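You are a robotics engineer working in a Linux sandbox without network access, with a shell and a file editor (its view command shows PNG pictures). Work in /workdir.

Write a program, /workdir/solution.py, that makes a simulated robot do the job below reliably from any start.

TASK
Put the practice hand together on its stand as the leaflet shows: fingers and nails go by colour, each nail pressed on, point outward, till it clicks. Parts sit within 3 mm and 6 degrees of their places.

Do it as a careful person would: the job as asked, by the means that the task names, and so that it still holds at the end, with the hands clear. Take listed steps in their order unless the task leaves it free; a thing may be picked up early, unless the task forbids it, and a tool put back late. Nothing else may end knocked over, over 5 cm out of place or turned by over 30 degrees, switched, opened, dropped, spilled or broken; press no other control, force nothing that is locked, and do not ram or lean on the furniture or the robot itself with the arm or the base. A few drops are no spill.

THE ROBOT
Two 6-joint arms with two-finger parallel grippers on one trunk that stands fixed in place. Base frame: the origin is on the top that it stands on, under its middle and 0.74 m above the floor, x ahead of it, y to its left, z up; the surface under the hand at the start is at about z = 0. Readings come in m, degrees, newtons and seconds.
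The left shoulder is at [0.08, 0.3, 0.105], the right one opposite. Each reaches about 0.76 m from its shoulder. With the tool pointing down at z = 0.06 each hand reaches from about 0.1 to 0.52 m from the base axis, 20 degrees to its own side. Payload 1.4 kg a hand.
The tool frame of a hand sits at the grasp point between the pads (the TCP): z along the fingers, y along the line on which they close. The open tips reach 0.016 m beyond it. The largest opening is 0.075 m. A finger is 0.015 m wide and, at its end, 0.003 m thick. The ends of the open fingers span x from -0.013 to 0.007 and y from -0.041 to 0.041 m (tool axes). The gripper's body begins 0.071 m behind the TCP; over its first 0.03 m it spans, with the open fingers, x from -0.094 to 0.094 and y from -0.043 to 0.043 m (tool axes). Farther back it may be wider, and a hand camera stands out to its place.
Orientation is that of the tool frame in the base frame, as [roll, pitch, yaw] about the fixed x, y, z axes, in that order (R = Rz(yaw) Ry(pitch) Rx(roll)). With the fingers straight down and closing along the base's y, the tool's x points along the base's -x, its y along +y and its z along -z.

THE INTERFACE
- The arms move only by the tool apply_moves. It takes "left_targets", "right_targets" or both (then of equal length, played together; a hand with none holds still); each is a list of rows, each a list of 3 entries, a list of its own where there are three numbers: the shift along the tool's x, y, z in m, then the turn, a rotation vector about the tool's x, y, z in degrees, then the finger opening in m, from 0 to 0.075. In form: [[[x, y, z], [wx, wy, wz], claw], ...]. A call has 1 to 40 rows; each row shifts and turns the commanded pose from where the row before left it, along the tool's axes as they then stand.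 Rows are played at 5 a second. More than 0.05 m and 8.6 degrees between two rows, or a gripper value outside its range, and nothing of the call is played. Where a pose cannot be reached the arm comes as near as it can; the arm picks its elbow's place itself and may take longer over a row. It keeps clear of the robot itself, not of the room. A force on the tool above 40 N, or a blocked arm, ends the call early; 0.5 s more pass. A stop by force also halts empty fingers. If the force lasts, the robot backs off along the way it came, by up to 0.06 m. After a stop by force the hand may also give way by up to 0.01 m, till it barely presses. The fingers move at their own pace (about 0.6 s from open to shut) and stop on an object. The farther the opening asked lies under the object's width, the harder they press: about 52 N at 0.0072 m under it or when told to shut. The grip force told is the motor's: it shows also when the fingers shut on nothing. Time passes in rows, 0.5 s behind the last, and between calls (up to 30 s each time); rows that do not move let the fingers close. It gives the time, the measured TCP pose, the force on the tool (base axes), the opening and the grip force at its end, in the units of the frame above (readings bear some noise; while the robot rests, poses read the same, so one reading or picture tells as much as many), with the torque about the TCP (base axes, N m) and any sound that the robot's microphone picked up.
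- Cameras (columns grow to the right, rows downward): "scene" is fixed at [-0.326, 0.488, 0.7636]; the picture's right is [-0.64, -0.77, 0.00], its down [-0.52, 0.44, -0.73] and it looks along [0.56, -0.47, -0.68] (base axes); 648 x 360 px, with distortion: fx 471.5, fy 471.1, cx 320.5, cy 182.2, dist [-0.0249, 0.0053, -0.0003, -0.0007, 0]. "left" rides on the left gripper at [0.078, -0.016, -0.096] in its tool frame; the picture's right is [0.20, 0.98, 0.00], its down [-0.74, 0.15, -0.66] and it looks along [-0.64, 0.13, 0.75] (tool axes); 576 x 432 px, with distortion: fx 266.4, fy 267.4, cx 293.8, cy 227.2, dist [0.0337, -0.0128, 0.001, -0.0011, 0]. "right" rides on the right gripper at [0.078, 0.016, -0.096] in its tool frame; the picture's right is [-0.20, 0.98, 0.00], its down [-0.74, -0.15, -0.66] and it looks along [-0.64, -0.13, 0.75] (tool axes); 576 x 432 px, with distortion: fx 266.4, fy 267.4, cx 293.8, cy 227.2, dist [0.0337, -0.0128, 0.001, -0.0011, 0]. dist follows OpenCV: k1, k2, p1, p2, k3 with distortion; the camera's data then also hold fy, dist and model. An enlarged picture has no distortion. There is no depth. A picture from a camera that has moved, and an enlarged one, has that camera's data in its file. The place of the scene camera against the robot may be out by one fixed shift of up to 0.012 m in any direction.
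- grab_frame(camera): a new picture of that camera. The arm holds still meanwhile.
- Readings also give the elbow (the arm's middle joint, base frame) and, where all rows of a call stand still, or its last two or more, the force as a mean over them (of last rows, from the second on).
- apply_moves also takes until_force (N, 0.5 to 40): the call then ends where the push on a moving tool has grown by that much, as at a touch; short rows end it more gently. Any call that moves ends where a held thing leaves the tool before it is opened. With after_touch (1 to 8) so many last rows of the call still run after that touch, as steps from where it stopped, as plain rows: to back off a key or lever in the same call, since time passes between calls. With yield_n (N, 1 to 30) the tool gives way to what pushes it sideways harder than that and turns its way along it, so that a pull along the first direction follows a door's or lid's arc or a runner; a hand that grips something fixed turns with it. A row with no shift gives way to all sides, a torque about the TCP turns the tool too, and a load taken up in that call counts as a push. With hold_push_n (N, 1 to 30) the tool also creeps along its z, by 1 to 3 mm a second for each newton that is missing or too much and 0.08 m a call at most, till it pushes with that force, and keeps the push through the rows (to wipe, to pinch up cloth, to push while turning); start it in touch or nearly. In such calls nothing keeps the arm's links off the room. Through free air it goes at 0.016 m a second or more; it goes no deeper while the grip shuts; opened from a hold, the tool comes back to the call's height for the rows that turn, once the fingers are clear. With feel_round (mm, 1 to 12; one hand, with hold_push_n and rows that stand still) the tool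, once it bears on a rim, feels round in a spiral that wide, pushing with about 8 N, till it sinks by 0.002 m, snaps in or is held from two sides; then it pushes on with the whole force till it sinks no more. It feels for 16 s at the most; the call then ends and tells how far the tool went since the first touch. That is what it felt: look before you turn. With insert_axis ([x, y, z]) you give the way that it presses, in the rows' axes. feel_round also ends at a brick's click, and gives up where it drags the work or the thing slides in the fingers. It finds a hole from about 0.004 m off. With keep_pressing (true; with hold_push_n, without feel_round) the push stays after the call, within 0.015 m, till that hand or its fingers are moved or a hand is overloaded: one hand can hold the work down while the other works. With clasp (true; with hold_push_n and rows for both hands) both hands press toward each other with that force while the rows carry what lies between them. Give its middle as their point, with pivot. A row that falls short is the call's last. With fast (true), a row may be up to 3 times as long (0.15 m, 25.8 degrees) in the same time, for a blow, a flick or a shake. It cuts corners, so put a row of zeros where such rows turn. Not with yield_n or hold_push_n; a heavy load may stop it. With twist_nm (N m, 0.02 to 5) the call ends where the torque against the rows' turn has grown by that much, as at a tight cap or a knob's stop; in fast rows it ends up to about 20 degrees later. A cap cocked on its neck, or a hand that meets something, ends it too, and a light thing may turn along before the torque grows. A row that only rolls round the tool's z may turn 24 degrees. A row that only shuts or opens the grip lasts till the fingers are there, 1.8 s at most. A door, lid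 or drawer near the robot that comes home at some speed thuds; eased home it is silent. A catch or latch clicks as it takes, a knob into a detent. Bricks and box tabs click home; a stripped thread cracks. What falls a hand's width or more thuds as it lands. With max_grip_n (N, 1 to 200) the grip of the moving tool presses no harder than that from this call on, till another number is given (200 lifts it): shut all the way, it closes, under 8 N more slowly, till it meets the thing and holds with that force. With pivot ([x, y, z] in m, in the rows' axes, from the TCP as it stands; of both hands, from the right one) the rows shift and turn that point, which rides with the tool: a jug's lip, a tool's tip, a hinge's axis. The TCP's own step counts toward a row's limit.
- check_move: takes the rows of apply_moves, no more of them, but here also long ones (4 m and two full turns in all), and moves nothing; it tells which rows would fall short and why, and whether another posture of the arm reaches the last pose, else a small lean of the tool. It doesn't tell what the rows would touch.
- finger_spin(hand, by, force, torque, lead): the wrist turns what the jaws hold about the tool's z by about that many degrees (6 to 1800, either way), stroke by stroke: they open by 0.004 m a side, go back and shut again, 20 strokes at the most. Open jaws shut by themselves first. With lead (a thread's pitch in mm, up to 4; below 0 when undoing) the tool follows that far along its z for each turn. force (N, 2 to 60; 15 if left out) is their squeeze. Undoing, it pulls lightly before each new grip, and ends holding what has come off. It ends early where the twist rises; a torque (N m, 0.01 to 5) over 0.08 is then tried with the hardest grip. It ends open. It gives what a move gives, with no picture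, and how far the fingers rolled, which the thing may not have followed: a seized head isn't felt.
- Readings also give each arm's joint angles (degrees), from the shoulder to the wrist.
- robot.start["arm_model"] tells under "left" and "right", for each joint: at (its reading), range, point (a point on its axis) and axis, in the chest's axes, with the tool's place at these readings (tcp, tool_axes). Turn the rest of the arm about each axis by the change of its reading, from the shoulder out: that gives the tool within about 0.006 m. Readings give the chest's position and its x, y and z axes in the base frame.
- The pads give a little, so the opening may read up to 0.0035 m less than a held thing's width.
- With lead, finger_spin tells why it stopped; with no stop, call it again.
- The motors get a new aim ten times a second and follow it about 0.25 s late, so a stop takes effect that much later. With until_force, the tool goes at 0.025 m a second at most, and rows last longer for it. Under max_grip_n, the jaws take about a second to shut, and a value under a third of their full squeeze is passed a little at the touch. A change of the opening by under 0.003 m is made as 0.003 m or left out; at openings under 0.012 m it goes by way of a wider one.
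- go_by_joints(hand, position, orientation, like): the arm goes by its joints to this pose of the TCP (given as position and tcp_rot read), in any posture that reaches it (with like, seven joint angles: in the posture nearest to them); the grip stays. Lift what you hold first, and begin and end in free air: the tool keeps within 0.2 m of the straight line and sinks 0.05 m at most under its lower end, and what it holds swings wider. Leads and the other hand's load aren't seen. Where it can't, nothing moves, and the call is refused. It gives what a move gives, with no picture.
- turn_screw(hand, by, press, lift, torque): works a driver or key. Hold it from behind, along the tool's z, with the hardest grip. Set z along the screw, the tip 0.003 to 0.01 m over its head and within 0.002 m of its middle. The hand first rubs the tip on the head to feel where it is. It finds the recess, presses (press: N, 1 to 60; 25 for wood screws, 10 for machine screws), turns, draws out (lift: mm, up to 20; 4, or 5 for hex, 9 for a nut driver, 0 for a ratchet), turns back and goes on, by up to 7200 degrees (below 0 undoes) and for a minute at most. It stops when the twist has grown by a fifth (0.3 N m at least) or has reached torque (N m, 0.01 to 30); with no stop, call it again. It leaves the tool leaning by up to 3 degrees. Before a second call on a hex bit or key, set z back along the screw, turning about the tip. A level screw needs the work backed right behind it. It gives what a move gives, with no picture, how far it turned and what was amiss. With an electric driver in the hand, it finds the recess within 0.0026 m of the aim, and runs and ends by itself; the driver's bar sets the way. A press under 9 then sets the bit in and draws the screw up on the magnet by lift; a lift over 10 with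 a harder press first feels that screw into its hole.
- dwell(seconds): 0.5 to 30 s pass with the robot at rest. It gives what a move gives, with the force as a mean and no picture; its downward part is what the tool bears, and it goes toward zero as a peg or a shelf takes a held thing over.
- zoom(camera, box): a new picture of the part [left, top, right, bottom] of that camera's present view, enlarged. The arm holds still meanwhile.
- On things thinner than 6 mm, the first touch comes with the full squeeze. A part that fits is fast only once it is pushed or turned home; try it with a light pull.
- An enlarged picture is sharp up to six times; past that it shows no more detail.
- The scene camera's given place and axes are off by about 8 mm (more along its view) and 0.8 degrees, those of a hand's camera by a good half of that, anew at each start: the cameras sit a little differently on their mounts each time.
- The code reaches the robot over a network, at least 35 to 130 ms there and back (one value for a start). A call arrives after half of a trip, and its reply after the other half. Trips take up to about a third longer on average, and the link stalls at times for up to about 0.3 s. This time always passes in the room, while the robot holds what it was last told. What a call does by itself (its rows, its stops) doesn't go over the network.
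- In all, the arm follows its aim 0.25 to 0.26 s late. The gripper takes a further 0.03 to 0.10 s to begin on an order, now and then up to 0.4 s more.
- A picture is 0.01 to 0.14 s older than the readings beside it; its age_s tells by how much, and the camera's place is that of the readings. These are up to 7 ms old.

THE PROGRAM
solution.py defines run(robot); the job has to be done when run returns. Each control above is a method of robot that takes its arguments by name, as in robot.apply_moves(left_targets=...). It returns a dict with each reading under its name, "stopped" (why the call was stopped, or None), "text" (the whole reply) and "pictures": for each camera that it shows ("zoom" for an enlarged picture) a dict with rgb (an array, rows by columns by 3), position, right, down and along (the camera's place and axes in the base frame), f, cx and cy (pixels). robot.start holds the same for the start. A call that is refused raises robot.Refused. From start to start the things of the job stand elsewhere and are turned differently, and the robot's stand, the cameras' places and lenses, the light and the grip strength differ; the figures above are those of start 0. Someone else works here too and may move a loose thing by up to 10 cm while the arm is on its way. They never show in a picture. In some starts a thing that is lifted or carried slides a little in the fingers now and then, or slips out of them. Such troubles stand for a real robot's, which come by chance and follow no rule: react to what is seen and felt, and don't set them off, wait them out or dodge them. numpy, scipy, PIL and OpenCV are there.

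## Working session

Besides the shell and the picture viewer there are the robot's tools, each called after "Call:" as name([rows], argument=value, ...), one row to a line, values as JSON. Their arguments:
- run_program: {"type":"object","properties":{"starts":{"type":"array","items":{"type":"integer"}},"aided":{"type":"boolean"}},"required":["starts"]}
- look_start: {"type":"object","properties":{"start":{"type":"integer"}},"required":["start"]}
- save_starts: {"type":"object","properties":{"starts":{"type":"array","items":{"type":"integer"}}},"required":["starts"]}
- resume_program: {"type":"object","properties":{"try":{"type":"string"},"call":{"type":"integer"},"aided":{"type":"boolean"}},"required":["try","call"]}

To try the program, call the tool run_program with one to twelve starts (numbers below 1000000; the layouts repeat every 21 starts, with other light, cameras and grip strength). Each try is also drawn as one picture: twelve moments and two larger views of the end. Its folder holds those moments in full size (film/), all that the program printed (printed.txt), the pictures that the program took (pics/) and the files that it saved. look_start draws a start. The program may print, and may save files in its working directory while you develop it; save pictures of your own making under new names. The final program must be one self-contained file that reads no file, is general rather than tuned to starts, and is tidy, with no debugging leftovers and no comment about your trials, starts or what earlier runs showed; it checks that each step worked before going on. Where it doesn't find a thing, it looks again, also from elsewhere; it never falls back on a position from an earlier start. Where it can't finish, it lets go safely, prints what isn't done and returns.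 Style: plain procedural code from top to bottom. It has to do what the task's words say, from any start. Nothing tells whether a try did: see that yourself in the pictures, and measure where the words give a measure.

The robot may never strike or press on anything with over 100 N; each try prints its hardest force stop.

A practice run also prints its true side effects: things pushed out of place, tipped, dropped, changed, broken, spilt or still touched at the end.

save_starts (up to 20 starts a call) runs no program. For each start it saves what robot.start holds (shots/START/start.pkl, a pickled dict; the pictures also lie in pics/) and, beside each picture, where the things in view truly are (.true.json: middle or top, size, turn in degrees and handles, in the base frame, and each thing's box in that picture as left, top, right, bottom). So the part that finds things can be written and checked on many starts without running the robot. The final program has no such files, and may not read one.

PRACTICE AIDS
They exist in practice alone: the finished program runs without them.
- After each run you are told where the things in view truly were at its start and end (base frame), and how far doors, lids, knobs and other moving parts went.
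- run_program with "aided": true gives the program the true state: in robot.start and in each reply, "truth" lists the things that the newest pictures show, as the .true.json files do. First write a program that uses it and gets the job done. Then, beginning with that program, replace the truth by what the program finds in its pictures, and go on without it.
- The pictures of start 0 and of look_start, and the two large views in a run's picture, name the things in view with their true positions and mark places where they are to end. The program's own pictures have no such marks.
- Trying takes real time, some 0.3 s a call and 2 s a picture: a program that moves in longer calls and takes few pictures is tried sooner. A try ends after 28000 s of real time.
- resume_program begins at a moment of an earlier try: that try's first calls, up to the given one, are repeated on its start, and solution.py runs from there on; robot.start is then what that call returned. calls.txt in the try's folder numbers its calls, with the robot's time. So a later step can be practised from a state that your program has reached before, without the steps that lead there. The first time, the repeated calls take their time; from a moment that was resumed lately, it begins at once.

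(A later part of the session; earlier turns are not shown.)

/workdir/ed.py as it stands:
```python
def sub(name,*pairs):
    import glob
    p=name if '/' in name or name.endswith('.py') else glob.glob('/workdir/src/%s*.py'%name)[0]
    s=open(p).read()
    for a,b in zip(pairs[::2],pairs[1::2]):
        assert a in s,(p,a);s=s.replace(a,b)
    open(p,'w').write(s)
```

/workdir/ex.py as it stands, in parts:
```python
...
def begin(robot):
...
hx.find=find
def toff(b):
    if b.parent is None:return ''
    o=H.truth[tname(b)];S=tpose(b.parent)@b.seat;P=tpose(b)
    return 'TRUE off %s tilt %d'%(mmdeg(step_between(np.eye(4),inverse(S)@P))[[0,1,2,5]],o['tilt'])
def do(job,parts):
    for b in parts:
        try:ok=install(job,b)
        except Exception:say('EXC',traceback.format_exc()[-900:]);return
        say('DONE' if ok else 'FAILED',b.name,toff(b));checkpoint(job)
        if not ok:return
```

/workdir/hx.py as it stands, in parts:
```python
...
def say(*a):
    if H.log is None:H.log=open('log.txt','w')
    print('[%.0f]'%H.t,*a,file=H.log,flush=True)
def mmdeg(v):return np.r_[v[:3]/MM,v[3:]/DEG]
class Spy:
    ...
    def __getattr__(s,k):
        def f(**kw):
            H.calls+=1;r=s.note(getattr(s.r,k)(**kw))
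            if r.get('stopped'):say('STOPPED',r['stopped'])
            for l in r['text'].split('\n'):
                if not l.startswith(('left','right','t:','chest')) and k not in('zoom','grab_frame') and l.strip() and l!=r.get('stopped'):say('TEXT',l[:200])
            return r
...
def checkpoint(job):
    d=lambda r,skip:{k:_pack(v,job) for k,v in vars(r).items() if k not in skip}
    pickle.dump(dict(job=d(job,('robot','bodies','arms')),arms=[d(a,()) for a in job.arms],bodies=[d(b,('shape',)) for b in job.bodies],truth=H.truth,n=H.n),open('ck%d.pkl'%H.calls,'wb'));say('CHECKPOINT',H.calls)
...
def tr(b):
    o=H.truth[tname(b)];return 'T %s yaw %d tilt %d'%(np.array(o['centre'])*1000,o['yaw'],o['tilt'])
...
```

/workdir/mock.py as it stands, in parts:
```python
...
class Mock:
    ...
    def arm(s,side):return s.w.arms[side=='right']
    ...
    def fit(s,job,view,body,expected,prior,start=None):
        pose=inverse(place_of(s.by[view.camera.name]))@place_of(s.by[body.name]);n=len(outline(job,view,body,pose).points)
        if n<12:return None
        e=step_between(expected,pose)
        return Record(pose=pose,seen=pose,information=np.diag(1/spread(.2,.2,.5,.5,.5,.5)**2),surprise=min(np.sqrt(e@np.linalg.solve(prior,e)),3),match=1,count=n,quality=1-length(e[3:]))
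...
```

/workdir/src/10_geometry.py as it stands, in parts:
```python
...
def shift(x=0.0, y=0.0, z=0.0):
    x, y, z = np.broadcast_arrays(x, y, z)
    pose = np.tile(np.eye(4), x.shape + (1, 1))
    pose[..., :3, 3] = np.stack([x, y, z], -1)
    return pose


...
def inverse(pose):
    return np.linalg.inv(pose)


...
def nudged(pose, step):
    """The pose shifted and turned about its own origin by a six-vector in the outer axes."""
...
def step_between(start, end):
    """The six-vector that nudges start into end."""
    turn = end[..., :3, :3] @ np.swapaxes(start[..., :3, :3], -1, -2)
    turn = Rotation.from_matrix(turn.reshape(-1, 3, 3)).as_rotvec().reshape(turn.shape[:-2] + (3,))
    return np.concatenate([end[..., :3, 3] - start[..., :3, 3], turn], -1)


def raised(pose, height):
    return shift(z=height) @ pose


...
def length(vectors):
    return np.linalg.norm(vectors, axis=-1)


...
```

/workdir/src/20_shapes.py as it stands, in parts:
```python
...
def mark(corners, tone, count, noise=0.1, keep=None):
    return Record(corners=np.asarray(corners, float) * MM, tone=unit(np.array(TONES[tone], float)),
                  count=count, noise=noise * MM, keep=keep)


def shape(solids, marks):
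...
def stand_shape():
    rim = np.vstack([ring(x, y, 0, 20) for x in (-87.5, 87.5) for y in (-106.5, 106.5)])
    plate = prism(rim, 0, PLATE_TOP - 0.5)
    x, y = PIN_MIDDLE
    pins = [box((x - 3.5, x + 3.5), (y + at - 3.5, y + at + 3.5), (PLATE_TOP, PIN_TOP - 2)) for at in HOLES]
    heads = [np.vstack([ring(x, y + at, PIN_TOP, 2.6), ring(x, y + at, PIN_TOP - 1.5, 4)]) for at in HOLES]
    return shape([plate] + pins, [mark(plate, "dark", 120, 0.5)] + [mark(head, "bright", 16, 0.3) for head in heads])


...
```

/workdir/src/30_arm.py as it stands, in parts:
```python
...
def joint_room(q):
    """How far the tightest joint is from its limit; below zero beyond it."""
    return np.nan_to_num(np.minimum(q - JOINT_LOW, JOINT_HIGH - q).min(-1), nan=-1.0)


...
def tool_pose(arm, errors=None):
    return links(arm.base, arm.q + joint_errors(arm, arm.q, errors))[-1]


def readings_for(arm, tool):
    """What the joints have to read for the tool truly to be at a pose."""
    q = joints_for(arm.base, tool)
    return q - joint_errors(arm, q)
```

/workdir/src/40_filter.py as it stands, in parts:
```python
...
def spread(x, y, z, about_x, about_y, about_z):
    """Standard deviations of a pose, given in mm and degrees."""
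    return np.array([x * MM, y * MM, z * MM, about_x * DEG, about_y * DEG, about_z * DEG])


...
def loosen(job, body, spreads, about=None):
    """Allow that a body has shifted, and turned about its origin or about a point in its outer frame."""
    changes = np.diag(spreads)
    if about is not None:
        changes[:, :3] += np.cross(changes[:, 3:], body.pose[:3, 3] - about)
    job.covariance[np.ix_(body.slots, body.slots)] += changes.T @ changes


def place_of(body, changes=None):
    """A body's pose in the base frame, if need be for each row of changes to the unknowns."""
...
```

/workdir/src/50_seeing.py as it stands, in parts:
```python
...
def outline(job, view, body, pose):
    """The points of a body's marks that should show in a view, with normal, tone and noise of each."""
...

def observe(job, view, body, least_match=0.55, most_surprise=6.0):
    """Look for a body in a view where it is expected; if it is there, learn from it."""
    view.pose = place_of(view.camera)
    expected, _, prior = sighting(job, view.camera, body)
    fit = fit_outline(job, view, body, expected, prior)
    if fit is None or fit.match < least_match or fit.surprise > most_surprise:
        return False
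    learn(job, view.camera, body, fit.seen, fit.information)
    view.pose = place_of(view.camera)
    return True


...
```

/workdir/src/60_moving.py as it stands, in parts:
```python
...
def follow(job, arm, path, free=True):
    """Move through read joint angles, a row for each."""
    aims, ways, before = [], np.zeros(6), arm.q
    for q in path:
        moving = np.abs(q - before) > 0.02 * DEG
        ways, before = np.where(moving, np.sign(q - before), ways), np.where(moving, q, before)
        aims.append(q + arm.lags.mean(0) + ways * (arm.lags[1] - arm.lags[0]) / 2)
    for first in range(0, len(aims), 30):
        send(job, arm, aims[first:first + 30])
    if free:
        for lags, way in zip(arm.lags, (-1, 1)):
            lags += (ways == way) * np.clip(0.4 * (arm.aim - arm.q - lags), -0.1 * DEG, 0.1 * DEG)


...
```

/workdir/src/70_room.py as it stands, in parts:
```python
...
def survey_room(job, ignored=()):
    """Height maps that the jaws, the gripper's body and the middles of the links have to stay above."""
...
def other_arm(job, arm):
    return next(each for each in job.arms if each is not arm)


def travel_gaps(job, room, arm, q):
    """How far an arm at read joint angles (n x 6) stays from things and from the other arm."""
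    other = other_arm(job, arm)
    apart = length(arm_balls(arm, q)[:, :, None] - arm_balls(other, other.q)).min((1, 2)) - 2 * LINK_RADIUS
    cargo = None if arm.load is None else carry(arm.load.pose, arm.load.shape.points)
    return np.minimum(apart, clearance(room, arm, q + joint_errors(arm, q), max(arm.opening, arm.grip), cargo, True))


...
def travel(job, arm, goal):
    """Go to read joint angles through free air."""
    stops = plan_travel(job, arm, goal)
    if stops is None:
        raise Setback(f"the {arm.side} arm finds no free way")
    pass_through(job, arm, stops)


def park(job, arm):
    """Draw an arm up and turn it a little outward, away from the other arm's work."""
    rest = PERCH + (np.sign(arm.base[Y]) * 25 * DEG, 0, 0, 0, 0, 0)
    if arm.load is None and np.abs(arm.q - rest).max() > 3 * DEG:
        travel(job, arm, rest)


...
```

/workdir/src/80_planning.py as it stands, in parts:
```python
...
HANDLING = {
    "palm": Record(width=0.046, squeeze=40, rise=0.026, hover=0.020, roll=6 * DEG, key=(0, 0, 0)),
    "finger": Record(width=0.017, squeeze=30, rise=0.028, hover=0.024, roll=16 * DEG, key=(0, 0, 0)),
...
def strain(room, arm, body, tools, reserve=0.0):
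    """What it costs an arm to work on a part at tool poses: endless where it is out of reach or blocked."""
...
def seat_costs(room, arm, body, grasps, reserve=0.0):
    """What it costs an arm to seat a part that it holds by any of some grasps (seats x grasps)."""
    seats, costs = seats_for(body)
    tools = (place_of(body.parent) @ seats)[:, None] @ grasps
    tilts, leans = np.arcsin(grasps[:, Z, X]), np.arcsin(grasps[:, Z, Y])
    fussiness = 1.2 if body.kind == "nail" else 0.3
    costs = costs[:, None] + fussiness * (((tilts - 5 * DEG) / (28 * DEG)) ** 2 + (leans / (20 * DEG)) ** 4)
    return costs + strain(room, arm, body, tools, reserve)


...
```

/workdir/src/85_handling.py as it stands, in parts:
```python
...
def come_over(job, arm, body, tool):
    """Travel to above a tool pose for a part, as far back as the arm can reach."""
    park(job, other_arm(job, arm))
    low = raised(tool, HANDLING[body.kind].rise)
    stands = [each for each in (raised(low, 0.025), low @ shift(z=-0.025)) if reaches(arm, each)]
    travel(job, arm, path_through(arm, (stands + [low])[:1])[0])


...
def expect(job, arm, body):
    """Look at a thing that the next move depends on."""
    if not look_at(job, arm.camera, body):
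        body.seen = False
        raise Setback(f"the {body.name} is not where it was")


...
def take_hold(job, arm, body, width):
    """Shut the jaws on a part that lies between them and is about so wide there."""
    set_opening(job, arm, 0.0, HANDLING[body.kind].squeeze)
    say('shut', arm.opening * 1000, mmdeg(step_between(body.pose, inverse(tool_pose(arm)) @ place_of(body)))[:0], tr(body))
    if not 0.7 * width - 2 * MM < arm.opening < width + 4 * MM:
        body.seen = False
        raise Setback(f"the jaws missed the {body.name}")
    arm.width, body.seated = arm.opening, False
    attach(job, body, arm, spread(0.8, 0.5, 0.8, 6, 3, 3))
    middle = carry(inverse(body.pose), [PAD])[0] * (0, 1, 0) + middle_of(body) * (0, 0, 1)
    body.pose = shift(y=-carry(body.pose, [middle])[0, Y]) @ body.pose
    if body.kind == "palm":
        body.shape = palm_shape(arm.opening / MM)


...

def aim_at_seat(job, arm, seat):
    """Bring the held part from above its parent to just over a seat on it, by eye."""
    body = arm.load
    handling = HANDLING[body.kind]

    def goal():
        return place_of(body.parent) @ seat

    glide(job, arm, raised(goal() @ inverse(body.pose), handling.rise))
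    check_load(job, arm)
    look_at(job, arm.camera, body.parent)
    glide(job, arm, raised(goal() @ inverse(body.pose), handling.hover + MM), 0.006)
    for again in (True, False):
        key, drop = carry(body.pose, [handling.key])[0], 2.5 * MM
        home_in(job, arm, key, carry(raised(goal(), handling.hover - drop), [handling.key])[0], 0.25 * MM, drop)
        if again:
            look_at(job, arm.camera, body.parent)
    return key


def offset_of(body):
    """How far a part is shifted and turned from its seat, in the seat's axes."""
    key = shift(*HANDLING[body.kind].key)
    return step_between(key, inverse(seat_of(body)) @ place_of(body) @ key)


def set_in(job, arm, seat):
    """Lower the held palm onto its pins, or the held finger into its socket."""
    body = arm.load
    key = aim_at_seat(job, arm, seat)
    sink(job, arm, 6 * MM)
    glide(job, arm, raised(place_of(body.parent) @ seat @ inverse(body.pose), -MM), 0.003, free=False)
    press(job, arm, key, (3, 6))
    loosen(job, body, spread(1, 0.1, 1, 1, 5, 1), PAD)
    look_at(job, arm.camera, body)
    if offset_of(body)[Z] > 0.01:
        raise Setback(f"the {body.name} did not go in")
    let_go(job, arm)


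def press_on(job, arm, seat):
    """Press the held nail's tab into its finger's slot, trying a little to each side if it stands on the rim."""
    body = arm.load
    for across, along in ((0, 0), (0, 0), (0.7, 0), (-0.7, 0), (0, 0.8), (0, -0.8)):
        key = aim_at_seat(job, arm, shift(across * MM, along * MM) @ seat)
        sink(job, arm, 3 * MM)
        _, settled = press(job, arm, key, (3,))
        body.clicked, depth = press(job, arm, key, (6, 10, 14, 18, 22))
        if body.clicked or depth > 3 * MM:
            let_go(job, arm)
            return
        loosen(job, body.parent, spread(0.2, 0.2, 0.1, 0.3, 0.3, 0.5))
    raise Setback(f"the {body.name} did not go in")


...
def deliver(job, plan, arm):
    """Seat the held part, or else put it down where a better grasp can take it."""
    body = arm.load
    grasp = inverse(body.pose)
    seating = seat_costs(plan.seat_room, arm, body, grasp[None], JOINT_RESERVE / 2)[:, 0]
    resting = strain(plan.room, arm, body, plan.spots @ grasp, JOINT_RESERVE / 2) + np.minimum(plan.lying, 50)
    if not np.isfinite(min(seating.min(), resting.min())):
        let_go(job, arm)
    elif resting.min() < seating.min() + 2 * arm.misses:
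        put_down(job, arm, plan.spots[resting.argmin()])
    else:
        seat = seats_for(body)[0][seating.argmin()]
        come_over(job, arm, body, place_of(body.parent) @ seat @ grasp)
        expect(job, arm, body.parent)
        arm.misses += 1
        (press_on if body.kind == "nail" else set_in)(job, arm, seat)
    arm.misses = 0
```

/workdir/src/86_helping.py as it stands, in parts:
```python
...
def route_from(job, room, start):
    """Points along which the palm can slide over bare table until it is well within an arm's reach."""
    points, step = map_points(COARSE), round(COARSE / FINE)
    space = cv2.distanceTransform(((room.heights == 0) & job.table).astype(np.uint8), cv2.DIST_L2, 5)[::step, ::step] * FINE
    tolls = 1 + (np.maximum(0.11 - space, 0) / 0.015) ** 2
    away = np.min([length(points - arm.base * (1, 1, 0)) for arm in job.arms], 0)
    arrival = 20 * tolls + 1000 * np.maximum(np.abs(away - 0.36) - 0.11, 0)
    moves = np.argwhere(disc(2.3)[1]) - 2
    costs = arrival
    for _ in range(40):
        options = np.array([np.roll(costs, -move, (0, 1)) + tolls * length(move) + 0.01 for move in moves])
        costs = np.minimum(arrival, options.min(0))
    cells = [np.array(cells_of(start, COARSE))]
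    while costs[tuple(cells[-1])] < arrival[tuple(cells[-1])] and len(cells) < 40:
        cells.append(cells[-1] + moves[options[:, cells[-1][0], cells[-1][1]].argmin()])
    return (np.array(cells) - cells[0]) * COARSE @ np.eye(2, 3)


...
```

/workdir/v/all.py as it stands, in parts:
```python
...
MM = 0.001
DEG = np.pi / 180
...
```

```bash
cd /workdir && python3 - <<'E'
from ed import sub
sub('60','''    if free:
        for lags''','''    if free and np.abs(arm.aim - arm.q - arm.lags.mean(0)).max() > 1.5 * DEG:
        say('DESYNC', arm.side, (arm.aim - arm.q) / DEG, 'at', arm.q / DEG)
        # The robot has changed the aim by itself, to keep clear of its own body.
        arm.aim = arm.q + arm.lags.mean(0) + ways * (arm.lags[1] - arm.lags[0]) / 2
    elif free:
        for lags''')
sub('hx.py',"if not l.startswith(('left','right','t:','chest')) and","if not l.startswith(('left_','right_','t:','chest','left joints allow','right joints allow')) and")
sub('86','(np.maximum(0.11 - space, 0) / 0.015) ** 2','(np.maximum(0.13 - space, 0) / 0.012) ** 2','arrival = 20 * tolls + 1000 *','arrival = 5 * tolls + 3000 *')
E
cat > solution.py <<'E'
import sys; sys.path.insert(0,'/workdir')
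from ex import *
def run(robot):
    job=begin(robot);checkpoint(job)
    do(job,job.parts)
E
cat > lg.sh <<'E'
#!/bin/bash
# short view of a log
grep -v "] fit\|] snap\|dragging\|CHECKPOINT\|] guesses\|] shut\|leaflet \[" runs/$1/log.txt | cut -c1-${3:-150} | sed 's/seated False clicked False //' | sed -n "${2:-1,200}p"
E
chmod +x lg.sh; python3 mock.py 1; grep "drag \|dragging" v/mock/log1.txt | cut -c1-150
```

```text
1 calls 136 robot s 141 cpu 15 -----------
[66] drag left [-45.2   5.   15.8] 9 [668.   94.7  30.3 -78.6  25.  145. ] [-16.9  63.3  37.9  41.   20.   62.8] [-120.   80.    0.]
[73] dragging [-0.3 -0.6  1.  -0.  -0.1 -0. ] [664.9 102.5  17.3] T [702.5  90.7  11. ] yaw -5 tilt 0
[73] dragging [-0.1  0.1  1.  -0.  -0.1  0. ] [655.1 123.2  17.3] T [692.8 111.3  11. ] yaw -5 tilt 0
[74] dragging [-0.1  0.   0.9 -0.  -0.1  0. ] [635.  133.1  17.2] T [672.8 121.2  11. ] yaw -5 tilt 0
[75] dragging [-0.1  0.   0.9 -0.  -0.1  0. ] [625.  143.1  17.2] T [662.9 131.2  11. ] yaw -5 tilt 0
[76] dragging [-0.1  0.   0.8 -0.  -0.1  0. ] [605.  153.1  17.1] T [642.9 141.2  11. ] yaw -5 tilt 0
[76] dragging [-0.1  0.   0.8 -0.  -0.1  0. ] [585.  163.1  17.1] T [623.  151.2  11. ] yaw -5 tilt 0
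[77] dragging [-0.1  0.   0.7 -0.  -0.1  0. ] [565.  173.1  17. ] T [603.  161.2  11. ] yaw -5 tilt 0
[78] dragging [ 0.   0.6  0.7 -0.  -0.1  0.1] [555.2 173.7  17. ] T [593.  161.2  11. ] yaw -5 tilt 0
[86] drag left [ 0.  19.1 18.8] 9 [602.1 182.7  35.1 -27.2   0.  155. ] [-11.4  58.2  39.3  58.4   6.6  14.5] [-90.  10.   0.]
[91] dragging [-0.1  0.   0.1  0.   0.   0. ] [592.4 182.5  19.5] T [583.8 161.   11. ] yaw -5 tilt 0
[92] dragging [-0.1  0.   0.1 -0.   0.   0. ] [582.4 182.5  19.4] T [573.8 160.9  11. ] yaw -5 tilt 0
[93] dragging [-0.2 -0.3  0.1 -0.   0.  -0. ] [562.3 192.1  19.4] T [553.8 171.   11. ] yaw -5 tilt 0
[93] dragging [-0.1  0.2  0.1 -0.   0.   0. ] [552.4 192.6  19.4] T [543.9 171.3  11. ] yaw -5 tilt 0
[93] dragging [-0.1  0.1  0.1 -0.   0.   0. ] [542.4 192.5  19.4] T [533.8 171.   11. ] yaw -5 tilt 0
[94] dragging [-0.1  0.   0.1 -0.   0.   0. ] [532.4 192.4  19.4] T [523.8 170.9  11. ] yaw -5 tilt 0
[94] dragging [-0.1  0.   0.1 -0.   0.   0. ] [522.4 192.4  19.4] T [513.8 170.9  11. ] yaw -5 tilt 0
[95] dragging [-0.1  0.   0.1 -0.   0.   0. ] [512.4 192.4  19.4] T [503.7 170.9  11. ] yaw -5 tilt 0
```

Call:
run_program(starts=[19,1], aided=true)

```text
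start 19: the program ran to its end; ended at 372 s after 278 calls; force stops 0; side effects: ph palm is still touched; picture: runs/029_start19/film.png
truly, at the start (base frame, m): hand stand middle [0.288, 0.171, 0.015], turned 88.0 degrees; practice palm middle [0.299, 0.395, 0.011], turned 114.0 degrees; red ball thumb middle [0.144, -0.15, 0.008], turned -74.0 degrees; yellow ball finger middle [0.303, -0.005, 0.008], turned -71.0 degrees; green ball finger middle [0.264, -0.318, 0.008], turned 0.0 degrees; blue ball finger middle [0.172, -0.007, 0.008], turned 72.0 degrees; purple ball finger middle [0.237, -0.184, 0.008], turned 124.0 degrees; red almond nail middle [0.266, -0.104, 0.006], turned 94.0 degrees; yellow almond nail middle [0.358, -0.319, 0.006], turned 8.0 degrees; green almond nail middle [0.343, -0.063, 0.02], turned 90.0 degrees; blue almond nail middle [0.418, -0.084, 0.006], turned -7.0 degrees; purple almond nail middle [0.245, -0.238, 0.006], turned 53.0 degrees; tip holder middle [0.347, -0.155, 0.01], turned 90.0 degrees; leaflet middle [0.598, 0.039, 0.133], turned -77.0 degrees; tall glass middle [0.69, -0.449, 0.075], turned -90.0 degrees
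truly, at the end (base frame, m): hand stand middle [0.288, 0.171, 0.015], turned 88.0 degrees; practice palm middle [0.331, 0.173, 0.091], turned 87.0 degrees; red ball thumb middle [0.144, -0.15, 0.008], turned -74.0 degrees; yellow ball finger middle [0.303, -0.005, 0.008], turned -71.0 degrees; green ball finger middle [0.264, -0.318, 0.008], turned 0.0 degrees; blue ball finger middle [0.172, -0.007, 0.008], turned 72.0 degrees; purple ball finger middle [0.237, -0.184, 0.008], turned 124.0 degrees; red almond nail middle [0.266, -0.104, 0.006], turned 94.0 degrees; yellow almond nail middle [0.358, -0.319, 0.006], turned 8.0 degrees; green almond nail middle [0.343, -0.063, 0.02], turned 90.0 degrees; blue almond nail middle [0.418, -0.084, 0.006], turned -7.0 degrees; purple almond nail middle [0.245, -0.238, 0.006], turned 53.0 degrees; leaflet middle [0.598, 0.039, 0.133], turned -77.0 degrees; tip holder middle [0.347, -0.155, 0.01], turned 90.0 degrees

start 1: the program ran to its end; ended at 294 s after 185 calls; force stops 0; side effects: ph palm is still touched; picture: runs/029_start1/film.png
truly, at the start (base frame, m): hand stand middle [0.508, -0.066, 0.015], turned 9.0 degrees; practice palm middle [0.712, 0.081, 0.011], turned -6.0 degrees; red ball thumb middle [0.04, 0.122, 0.008], turned -101.0 degrees; yellow ball finger middle [0.3, 0.124, 0.008], turned 8.0 degrees; green ball finger middle [0.092, -0.014, 0.008], turned -22.0 degrees; blue ball finger middle [0.352, 0.148, 0.008], turned 15.0 degrees; purple ball finger middle [0.226, 0.085, 0.008], turned 3.0 degrees; red almond nail middle [0.336, 0.011, 0.006], turned -155.0 degrees; yellow almond nail middle [0.176, 0.032, 0.006], turned 51.0 degrees; green almond nail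 middle [0.377, 0.07, 0.006], turned 52.0 degrees; blue almond nail middle [0.277, -0.236, 0.006], turned 4.0 degrees; purple almond nail middle [0.203, -0.147, 0.006], turned 79.0 degrees; leaflet middle [0.58, -0.344, 0.133], turned 175.0 degrees; tip holder middle [0.245, -0.047, 0.01], turned 0.0 degrees
truly, at the end (base frame, m): hand stand middle [0.508, -0.066, 0.015], turned 9.0 degrees; practice palm middle [0.511, -0.104, 0.05], turned 11.0 degrees; red ball thumb middle [0.04, 0.122, 0.008], turned -101.0 degrees; yellow ball finger middle [0.3, 0.124, 0.008], turned 8.0 degrees; green ball finger middle [0.092, -0.014, 0.008], turned -22.0 degrees; blue ball finger middle [0.352, 0.148, 0.008], turned 15.0 degrees; purple ball finger middle [0.226, 0.085, 0.008], turned 3.0 degrees; red almond nail middle [0.336, 0.011, 0.006], turned -155.0 degrees; yellow almond nail middle [0.176, 0.032, 0.006], turned 51.0 degrees; green almond nail middle [0.377, 0.07, 0.006], turned 52.0 degrees; blue almond nail middle [0.277, -0.236, 0.006], turned 4.0 degrees; purple almond nail middle [0.203, -0.147, 0.006], turned 79.0 degrees; leaflet middle [0.58, -0.344, 0.133], turned 175.0 degrees; tip holder middle [0.245, -0.047, 0.01], turned 0.0 degrees
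```

```bash
cd /workdir && tail -12 v/mock/log1.txt | cut -c1-200; grep -v "snap\|leaflet\|jaws" runs/029_start19/log.txt | cut -c1-130 | sed -n '12,50p'; ./lg.sh 029_start1 1,16;  grep -v "snap\|leaflet\|jaws" runs/029_start1/log.txt | cut -c1-130 | tail -12
```

```text
[140] SETBACK the stand is not where it was
[140] advance palm [-0.1 -0.  26.2 -0.  -3.   0. ] seated False clicked False T [ 515.4 -108.3   48.9] yaw 8 tilt 0
[140] fit 44 right stand None
[140] SETBACK the stand is not where it was
[140] advance palm [-0.2 -0.  26.  -0.  -3.   0. ] seated False clicked False T [ 515.3 -108.3   48.7] yaw 8 tilt 0
[141] fit 45 right stand None
[141] SETBACK the stand is not where it was
[141] advance palm [-0.1 -0.  26.2 -0.  -3.   0. ] seated False clicked False T [ 515.4 -108.2   48.9] yaw 8 tilt 0
[142] fit 46 right stand None
[142] SETBACK the stand is not where it was
[142] FAILED palm TRUE off [-0.7  0.1 25.7 -0.1] tilt 0
[142] CHECKPOINT 136
[74] advance palm [227.5  56.6 -13.6  -0.2   0.6  29.2] seated False clicked False T [299. 395.  11.] yaw 114 tilt 0
[74] pick left [  0.  -46.1  18.  -90.    0.  180. ] cost 0.1
[78] fit 20 left palm m0.97 n62 s3.7 [ 6.4 -7.8 -0.9  0.   0.  -3. ]
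[79] fit 21 left palm m0.99 n66 s1.5 [ 0.3 -0.1 -0.4 -0.1  0.2 -0.2]
[84] shut 41.9 [] T [299. 394.  11.] yaw 113 tilt 0
[86] fit 22 left palm m0.92 n59 s2.3 [ 1.2 -1.3 -1.1  2.1  0.1 -0. ]
[89] fit 23 left stand m0.73 n11 s0.6 [-0.2 -0.6 -0.  -0.   0.  -0.1]
[90] fit 24 left palm m0.95 n61 s0.5 [-0.2 -0.1 -0.1 -0.3  0.4  0. ]
[90] fit 25 left stand None
[94] fit 26 left stand None
[107] fit 27 left palm m0.95 n61 s0.5 [-0.3  0.3  0.8  0.1  1.4 -0.4]
[107] SETBACK the palm did not go in
[108] advance palm [-0.2 -1.1 43.7  0.9  0.7 -0.6] seated False clicked False T [334. 169.  68.] yaw 87 tilt 1
[113] fit 28 left palm m0.92 n59 s0.5 [-0.   0.1 -0.1  0.4 -0.2 -0.1]
[119] fit 29 left palm m0.97 n62 s1.7 [ 1.4  1.3 -1.6  0.4 -1.6 -0.2]
[119] advance palm [201.6  10.6 -14.6  -0.5   0.6  97.3] seated False clicked False T [338. 383.  11.] yaw -175 tilt 0
[119] pick left [  0.  -46.1  18.  -90.    0.  180. ] cost 0.1
[120] fit 30 left palm m0.97 n63 s1.0 [ 0.   0.5  0.  -0.  -0.2 -0. ]
[122] fit 31 left palm m0.98 n63 s1.1 [ 0.2 -0.3 -0.1 -0.  -0.1 -0. ]
[126] shut 41.9 [] T [338. 383.  11.] yaw -175 tilt 0
[127] fit 32 left palm m0.92 n59 s2.1 [ 1.6  0.8 -0.9  2.5  2.4 -0.1]
[132] fit 33 left stand m0.70 n14 s0.7 [-0.4  0.3 -0.1  0.   0.1 -0.2]
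[133] fit 34 left palm m0.94 n60 s0.6 [-0.3 -0.1  0.  -0.   0.8  0.1]
[133] fit 35 left stand None
[140] fit 36 left stand None
[154] fit 37 left palm m0.97 n62 s0.6 [-0.3  0.4  0.9  0.   1.5 -0.4]
[154] SETBACK the palm did not go in
[155] advance palm [-0.3 -1.1 44.4  0.4  0.6 -0.6] seated False clicked False T [334. 169.  68.] yaw 87 tilt 1
[160] fit 38 left palm m0.89 n57 s0.6 [-0.2  0.1 -0.2  0.5  0.1 -0.2]
[166] fit 39 left palm m0.94 n65 s2.5 [ 1.3  2.8 -1.5  1.1 -1.5  0.1]
[166] advance palm [226.9   0.5 -14.3  -1.    0.8 115. ] seated False clicked False T [348. 410.  11.] yaw -157 tilt 0
[166] pick left [  0.  -55.1  18.  -90.    0.  180. ] cost 0.1
[168] fit 40 left palm m0.97 n57 s1.1 [-0.2  0.5 -0.   0.3 -0.2 -0.1]
[169] fit 41 left palm m0.96 n51 s0.7 [-0.   0.3 -0.2  0.  -0.   0. ]
[174] shut 41.4 [] T [349. 410.  11.] yaw -159 tilt 0
[176] fit 42 left palm m0.94 n50 s1.2 [ 0.9 -0.6 -0.   0.4  1.1 -1.2]
[181] fit 43 left stand m0.75 n12 s0.4 [-0.3  0.  -0.   0.   0.1 -0.1]
[182] fit 44 left palm m0.94 n50 s0.6 [-0.2 -0.1 -0.2 -0.1  0.4  0.1]
[182] fit 45 left stand None
[80] advance palm [218.2 165.  -11.8  -0.1  -0.  -12.4] T [712.  81.  11.] yaw -6 tilt 0
[80] drag left [-45.2   5.   15.8] 9 [668.   94.7  30.3 -78.6  25.  145. ] [-16.9  63.3  37.9  41.   20.   62.8] [-120.   80.    0.]
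[84] SETBACK the palm is not where it was
[86] DESYNC left [ 0.4 -1.6  0.2  0.   0.4  0.3] at [-13.7  55.2  35.2  52.4  22.6  64.1]
[96] advance palm [218.7 156.6 -11.9  -0.2  -0.1 -13.6] T [712.  81.  11.] yaw -6 tilt 0
[96] drag left [-45.2   5.   15.8] 9 [671.3  85.7  30.  -64.1  25.  145. ] [-20.   63.8  37.7  37.2   8.7  48.8] [-100.   80.    0.]
[104] DESYNC left [-0.2  3.5 -4.5  2.3 -0.2 -0.2] at [-18.2  63.8  29.8  46.4  10.9  48.7]
[106] DESYNC left [-0.6 -0.3  1.9 -0.9  0.3  0.1] at [-18.2  65.9  32.   42.9  11.1  48.9]
[111] touch [-3.2 -0.5 -5.3  0.   2.3 -0.7] T [712.  81.  11.] yaw -6 tilt 0
[133] advance palm [146.1 214.5 -11.9  -0.2  -0.2 -22.3] T [631. 128.  11.] yaw -15 tilt 0
[133] drag left [  0.  -19.1  18.8] 9 [635.8 106.7  34.5 -48.5  10.  145. ] [-18.   59.6  40.6  44.7   9.7  30.6] [-80.  40.   0.]
[142] DESYNC left [-0.3 -1.7  2.  -1.2 -0.3 -0.4] at [-16.7  61.8  35.3  50.4  12.   30.3]
[151] touch [-2.1  0.9 -3.9  0.6  0.9 -0.8] T [631. 128.  11.] yaw -15 tilt 0
[164] DESYNC left [ 0.1  0.1 -1.5  0.9 -0.4  0.1] at [-12.4  30.5  63.2  65.8   5.1  78.3]
[172] advance palm [118.4 239.5 -11.9  -0.1  -0.3 -22.4] T [604. 149.  11.] yaw -15 tilt 0
[172] drag left [ 0.  19.1 18.8] 9 [618.5 167.   34.8 -43.6   0.  145. ] [-10.1  54.2  49.5  46.1  18.4  28.4] [-90.  30.   0.]
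[288] SETBACK the stand is not where it was
[288] advance palm [-1.5 -1.7 22.5 -0.4 -2.6  0. ] seated False clicked False T [ 511. -104.   49.] yaw 11 tilt 4
[290] fit 51 right stand None
[290] SETBACK the stand is not where it was
[290] advance palm [-3.  -1.9 20.9 -0.4 -2.2  0. ] seated False clicked False T [ 510. -105.   48.] yaw 11 tilt 4
[292] fit 52 right stand None
[292] SETBACK the stand is not where it was
[292] advance palm [-1.7 -1.7 21.6 -0.4 -2.5  0.1] seated False clicked False T [ 511. -104.   48.] yaw 11 tilt 4
[294] fit 53 right stand None
[294] SETBACK the stand is not where it was
[294] FAILED palm TRUE off [-4.4  5.1 27.   2. ] tilt 4
[294] CHECKPOINT 185
```

```bash
cd /workdir && python3 - <<'E'
from ed import sub
s=open('src/60_moving.py').read()
a=s.index("    if free and np.abs(arm.aim");b=s.index("        for lags, way in zip")
s=s[:a]+'''    if free:
        # More lag than friction explains means that the robot's aim is not the one on record.
        if np.abs(arm.aim - arm.q - arm.lags.mean(0)).max() > 2.5 * DEG: say('DESYNC', arm.side, (arm.aim - arm.q) / DEG, 'at', arm.q / DEG)
        arm.aim = arm.q + np.clip(arm.aim - arm.q, arm.lags[0] - 0.3 * DEG, arm.lags[1] + 0.3 * DEG)
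'''+s[b:]
open('src/60_moving.py','w').write(s)
sub('50','def observe(job, view, body, least_match=0.55, most_surprise=6.0):','def observe(job, view, body, least_match=0.55):',
'''fit.surprise > most_surprise:
        return False
''','''fit.surprise > 10 * fit.match:
        return False
    if fit.surprise > 4:
        loosen(job, body, (fit.surprise - 4) * spread(1.5, 1.5, 0.5, 0.3, 0.3, 0.7))
''')
sub('20','mark(plate, "dark", 120, 0.5)','mark(plate, "dark", 200, 0.6)')
sub('80','width=0.046, squeeze=40','width=0.046, squeeze=30')
sub('85','''        come_over(job, arm, body, place_of(body.parent) @ seat @ grasp)
        expect(job, arm, body.parent)
        arm.misses += 1
''','''        arm.misses += 1
        approach_seat(job, arm, seat)
''','''def aim_at_seat''','''def approach_seat(job, arm, seat):
    """Come over a seat and see that its parent is there. The palm hides the pins, so it stops beside them first."""
    body = arm.load
    if body.kind == "palm":
        sides = [place_of(body.parent) @ seat @ shift(x, -0.01) @ inverse(body.pose) for x in (0.075, -0.09, 0.06)]
        costs = strain(survey_room(job), arm, body, raised(np.array(sides), 0.015), JOINT_RESERVE / 2)
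        come_over(job, arm, body, sides[np.argmin(costs + (0, 0.5, 1))])
        expect(job, arm, body.parent)
    come_over(job, arm, body, place_of(body.parent) @ seat @ inverse(body.pose))
    if body.kind != "palm":
        expect(job, arm, body.parent)


def aim_at_seat''','''say('shut', arm.opening * 1000, mmdeg(step_between(body.pose, inverse(tool_pose(arm)) @ place_of(body)))[:0], tr(body))''','''say('shut', arm.opening * 1000, tr(body))''',
'''        if body.clicked or depth > 3 * MM:''','''        say('pressed', across, along, body.clicked, 'settled %.1f depth %.1f' % (settled * 1000, depth * 1000), mmdeg(offset_of(body)), toff(body))
        if body.clicked or depth > 3 * MM:''','''    if offset_of(body)[Z] > 0.01:''','''    say('set in', mmdeg(offset_of(body)), toff(body))
    if offset_of(body)[Z] > 0.01:''')
s=open('ex.py').read();a=s.index('def toff');b=s.index('def do(')
open('hx.py','a').write(s[a:b]);open('ex.py','w').write(s[:a]+s[b:])
E
python3 mock.py 19 20 1; grep -h "SETBACK\|fit.*stand" v/mock/log{19,20,1}.txt | cut -c1-120 | tail -22
```

```text
19 calls 378 robot s 289 cpu 12 +++++++++++
20 calls 464 robot s 419 cpu 20 +++++++++++
1 calls 219 robot s 195 cpu 14 +----------
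[60] fit 19 left stand m1.00 n90 s0.6 [-0.6 -0.5 -0.1 -0.  -0.   0. ]
[68] fit 23 left stand m1.00 n12 s0.4 [ 0.1  0.2 -0.   0.   0.   0.2]
[69] fit 25 left stand None
[70] fit 26 left stand None
[32] fit 129 right stand m1.00 n137 s0.3 [ 0.8 -0.8  0.  -0.  -0.  -0.2]
[62] fit 134 left stand m1.00 n72 s0.7 [-0.9 -0.1  0.  -0.1  0.1 -0.2]
[74] fit 138 left stand m1.00 n12 s0.9 [ 0.5  0.9  0.2 -0.   0.   0.1]
[75] fit 140 left stand None
[75] fit 141 left stand None
[153] SETBACK the palm is not where it was
[178] SETBACK the palm is not where it was
[239] SETBACK the palm is not where it was
[37] fit 273 right stand m1.00 n148 s0.4 [-0.3  1.6  0.1  0.  -0.1  0.3]
[66] fit 278 left stand m1.00 n139 s0.9 [-1.1 -1.9  0.   0.   0.  -0.4]
[131] SETBACK the right arm cannot reach
[141] SETBACK the right arm cannot reach
[150] SETBACK the right arm cannot reach
[163] SETBACK the right arm cannot reach
[177] SETBACK the right arm cannot reach
[189] fit 320 right stand m1.00 n16 s0.2 [-0.2  0.2  0.   0.   0.   0. ]
[190] fit 322 right stand None
[191] fit 323 right stand None
```

```bash
cd /workdir && python3 - <<'E'
from ed import sub
s=open('src/85_handling.py').read()
a=s.index("def approach_seat");b=s.index("def aim_at_seat")
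s=s[:a]+'''def share_in_view(job, arm, q, body):
    """What share of a body's marks, the sharp ones counting most, an arm's camera would see at joint angles."""
    present, arm.q = arm.q, q
    view = Record(**{**vars(arm.camera), "pose": place_of(arm.camera)})
    line = outline(job, view, body, inverse(view.pose) @ body.pose)
    arm.q = present
    return np.sum(line.noise ** -2.0) / sum(part.count * part.noise ** -2 for part in body.shape.marks)


def approach_seat(job, arm, seat):
    """Come over a seat, on the way looking at its parent from a place where the load does not hide it."""
    body = arm.load
    steps = job.random.uniform(-1, 1, (400, 6)) * spread(100, 100, 20, 15, 15, 20) * np.linspace(0, 1, 400)[:, None]
    q = readings_for(arm, raised(nudged(place_of(body.parent) @ seat @ inverse(body.pose), steps), 0.05))
    usable = joint_room(q) > 0
    usable[usable] = travel_gaps(job, survey_room(job), arm, q[usable]) > 0.012
    tried = np.flatnonzero(usable)[::usable.sum() // 50 + 1]
    if len(tried):
        shares = np.array([share_in_view(job, arm, q[k], body.parent) for k in tried])
        best = tried[np.argmax(np.minimum(shares, 0.5) - 3 * length(steps[tried, :3]) - 0.3 * length(steps[tried, 3:]))]
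        say('peek', body.name, 'first', mmdeg(steps[tried[0]]), '%.2f' % shares[0], 'best', mmdeg(steps[best]), '%.2f' % shares[tried == best][0])
        park(job, other_arm(job, arm))
        travel(job, arm, q[best])
        expect(job, arm, body.parent)
    come_over(job, arm, body, place_of(body.parent) @ seat @ inverse(body.pose))


'''+s[b:]
s=s.replace('''    body = arm.load
    steps = job.random''','''    body = arm.load
    park(job, other_arm(job, arm))
    steps = job.random''').replace('''        park(job, other_arm(job, arm))
        travel(job, arm, q[best])''','''        travel(job, arm, q[best])''')
open('src/85_handling.py','w').write(s)
sub('80','''    return costs + strain(room, arm, body, tools, reserve)''','''    blind = grasps[:, Y, X] * (-1 if body.kind == "palm" else 1) > 0
    return costs + 0.4 * blind + strain(room, arm, body, tools, reserve)''')
E
python3 mock.py 19 20 1; grep -h "SETBACK\|peek" v/mock/log{19,20,1}.txt | cut -c1-150 | sed 's/first \[ *0\. .*\] \(0...\) best/\1 best/'
```

```text
19 calls 387 robot s 306 cpu 15 +++++++++++
20 calls 393 robot s 395 cpu 30 ++++++++---
1 calls 523 robot s 446 cpu 26 +++++++++++
[66] peek palm first [-0. -0.  0.  0.  0.  0.] 0.07 best [-12.9 -52.   -9.8  -4.1   6.4   3.2] 0.32
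[83] peek red finger 0.82 best [ 0. -0. -0. -0. -0.  0.] 0.82
[104] peek yellow finger first [-0. -0. -0. -0.  0. -0.] 0.55 best [-0. -0. -0. -0.  0. -0.] 0.55
[133] peek green finger 0.77 best [ 0.  0. -0.  0.  0.  0.] 0.77
[161] peek blue finger first [-0.  0.  0. -0. -0. -0.] 0.24 best [-0.3 20.7 -8.   8.4 -4.7 10.3] 0.77
[179] peek purple finger first [-0. -0. -0.  0. -0. -0.] 0.41 best [ 3.9  3.  -0.2  0.4 -0.4  0.4] 0.48
[198] peek red nail first [-0.  0. -0. -0. -0.  0.] 0.64 best [-0.  0. -0. -0. -0.  0.] 0.64
[221] peek yellow nail 0.62 best [ 0. -0. -0.  0. -0. -0.] 0.62
[249] peek green nail first [-0. -0.  0. -0. -0.  0.] 0.63 best [-0. -0.  0. -0. -0.  0.] 0.63
[276] peek blue nail first [-0.  0. -0.  0.  0.  0.] 0.63 best [-0.  0. -0.  0.  0.  0.] 0.63
[294] peek purple nail first [-0. -0.  0. -0. -0.  0.] 0.62 best [-0. -0.  0. -0. -0.  0.] 0.62
[70] peek palm first [-0.  0.  0.  0.  0. -0.] 0.00 best [ 0.9  0.9 -0.  -0.1 -0.2 -0.1] 0.01
[74] SETBACK the stand is not where it was
[97] peek palm 0.00 best [ 0.1 -0.3  0.   0.2 -0.2 -0.7] 0.01
[99] SETBACK the stand is not where it was
[134] peek palm first [-0.  0. -0. -0.  0. -0.] 0.00 best [-40.6 -71.2  12.2  -4.1 -12.9   1.4] 0.39
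[152] peek red finger 0.78 best [ 0.  0.  0. -0. -0.  0.] 0.78
[179] peek yellow finger first [-0. -0.  0.  0.  0.  0.] 0.47 best [ 0.5  0.7 -0.3  0.2 -0.1  0.2] 0.49
[203] peek green finger first [-0. -0.  0. -0.  0. -0.] 0.69 best [-0. -0.  0. -0.  0. -0.] 0.69
[224] peek blue finger 0.01 best [ 20.1 -47.9   5.8   2.5   1.   -2.6] 0.64
[242] peek purple finger first [-0.  0.  0. -0.  0.  0.] 0.09 best [19.6  5.6  0.1  3.   2.7  1. ] 0.47
[267] peek red nail 0.64 best [ 0.  0.  0.  0. -0.  0.] 0.64
[301] SETBACK the right arm finds no free way
[302] SETBACK the right arm finds no free way
[322] peek yellow nail 0.64 best [ 0. -0.  0. -0. -0.  0.] 0.64
[394] SETBACK neither arm can reach
[395] SETBACK neither arm can reach
[395] SETBACK neither arm can reach
[395] SETBACK neither arm can reach
[395] SETBACK neither arm can reach
[395] SETBACK neither arm can reach
[395] SETBACK neither arm can reach
[395] SETBACK neither arm can reach
[395] SETBACK neither arm can reach
[395] SETBACK neither arm can reach
[395] SETBACK neither arm can reach
[395] SETBACK neither arm can reach
[395] SETBACK neither arm can reach
[131] peek palm first [-4.2 -2.   0.   0.2 -0.4  0.9] 0.08 best [-63.5  61.3  -7.7   4.4   7.   -4.6] 0.49
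[155] peek red finger 0.77 best [ 0. -0.  0. -0.  0.  0.] 0.77
[178] peek yellow finger 0.65 best [ 0. -0. -0.  0. -0. -0.] 0.65
[194] peek green finger first [-0. -0.  0. -0. -0.  0.] 0.61 best [-0. -0.  0. -0. -0.  0.] 0.61
[210] peek blue finger 0.55 best [ 0. -0. -0.  0. -0.  0.] 0.55
[225] peek purple finger first [-7.1 -2.6 -0.3 -0.8 -0.2  1.3] 0.61 best [-3.9  1.1 -1.   1.  -1.3 -1.5] 0.55
[241] peek red nail first [-3.8 -2.7 -0.5  0.4 -0.1  0.7] 0.62 best [-3.8 -2.7 -0.5  0.4 -0.1  0.7] 0.62
[263] peek yellow nail 0.66 best [ 0. -0.  0. -0. -0.  0.] 0.66
[351] peek green nail 0.37 best [ 3.4 -1.7  0.1 -0.1 -0.3 -0.7] 0.50
[396] peek blue nail first [-0.  0.  0.  0. -0.  0.] 0.62 best [-0.  0.  0.  0. -0.  0.] 0.62
[435] peek purple nail first [-6.1  8.1  2.   0.4 -0.4  1.6] 0.66 best [-6.1  8.1  2.   0.4 -0.4  1.6] 0.66
```

```bash
cd /workdir && python3 - <<'E'
from ed import sub
sub('85','spread(100, 100, 20, 15, 15, 20) * np.linspace(0, 1, 400)[:, None]','spread(110, 110, 20, 15, 15, 20) * np.linspace(0, 1, 400)[:, None] ** 0.6',
'np.minimum(shares, 0.5) - 3 * length(steps[tried, :3]) - 0.3 * length(steps[tried, 3:])','np.sqrt(np.minimum(shares, 0.5)) - 2 * length(steps[tried, :3]) - 0.2 * length(steps[tried, 3:])',
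"'first', mmdeg(steps[tried[0]]), '%.2f' % shares[0], 'best', mmdeg(steps[best])","'%.2f' % shares[0], 'best %.0f' % (1000 * length(steps[best, :3]))")
E
grep -v "] fit\|snap\|guesses" v/mock/log20.txt | sed -n '/DONE red nail/,$p' | cut -c1-170 | head -32
```

```text
[278] DONE red nail TRUE off [ 0.  0.  0. -0.] tilt 24
[278] CHECKPOINT 298
[278] advance yellow nail [-248.3  137.9  -13.4  -23.6   -4.8   22.5] seated False clicked False T [ 209. -341.    6.] yaw 135 tilt 24
[278] pick right [   0.   -10.    12.6  -90.     0.  -135. ] cost 1.3
[290] shut 15.0 T [ 209. -341.    6.] yaw 135 tilt 24
[301] advance yellow nail [  66.6  189.9  -13.4   -0.2   37.3 -175.4] seated False clicked False T [ 50.9 -63.    5.9] yaw -67 tilt 24
[301] pick left [  0.   -1.4  14.7  90.    0.  180. ] cost 0.1
[301] SETBACK the right arm finds no free way
[302] advance yellow nail [  66.6  189.9  -13.4   -0.2   37.3 -175.4] seated False clicked False T [ 50.9 -63.    5.9] yaw -67 tilt 24
[302] pick left [  0.   -1.4  14.7  90.    0.  180. ] cost 0.1
[302] SETBACK the right arm finds no free way
[302] advance yellow nail [  66.6  189.9  -13.4   -0.2   37.3 -175.4] seated False clicked False T [ 50.9 -63.    5.9] yaw -67 tilt 24
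[302] pick left [   0.     0.1   15.1   90.     0.  -171. ] cost 0.1
[322] shut 15.0 T [ 50.9 -63.    5.9] yaw -67 tilt 24
[322] peek yellow nail first [ 0. -0.  0. -0. -0.  0.] 0.64 best [ 0. -0.  0. -0. -0.  0.] 0.64
[337] pressed 0 0 True settled 0.0 depth 0.0 [ 0.3 -0.1  5.1 -0.1 -0.5  0. ] TRUE off [ 0.3 -0.1  5.1  0. ] tilt 24
[338] advance yellow nail [ 0.  -0.1  0.3 -0.   0.   0. ] seated True clicked True T [243.6 -56.3  21.5] yaw 112 tilt 24
[338] DONE yellow nail TRUE off [0. 0. 0. 0.] tilt 24
[338] CHECKPOINT 355
[355] identified green nail [ 348.  -144.3    6.   -30.    -0.   170. ] T [ 348. -144.    6.] yaw -29 tilt 170
[355] advance green nail [-142.  -107.8   -4.   154.8   81.4  -13.5] seated False clicked False T [ 348. -144.    6.] yaw -29 tilt 170
[363] shut 2.0 T [ 348. -144.    6.] yaw -30 tilt 170
[376] shut 15.0 T [343.5 -72.5 103.8] yaw -42 tilt 170
[394] identified green nail [343.5 -72.5   5.9 -42.7 -24.    0. ] T [343.5 -72.5   5.9] yaw -42 tilt 170
[394] advance green nail [ -71.7 -107.7  -13.6  -11.2   28.7 -134.7] seated False clicked False T [343.5 -72.5   5.9] yaw -42 tilt 170
[394] SETBACK neither arm can reach
[395] advance green nail [ -71.7 -107.7  -13.6  -11.2   28.7 -134.7] seated False clicked False T [343.5 -72.5   5.9] yaw -42 tilt 170
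[395] SETBACK neither arm can reach
[395] advance green nail [ -71.7 -107.7  -13.6  -11.2   28.7 -134.7] seated False clicked False T [343.5 -72.5   5.9] yaw -42 tilt 170
[395] SETBACK neither arm can reach
[395] advance green nail [ -71.7 -107.7  -13.6  -11.2   28.7 -134.7] seated False clicked False T [343.5 -72.5   5.9] yaw -42 tilt 170
[395] SETBACK neither arm can reach
```

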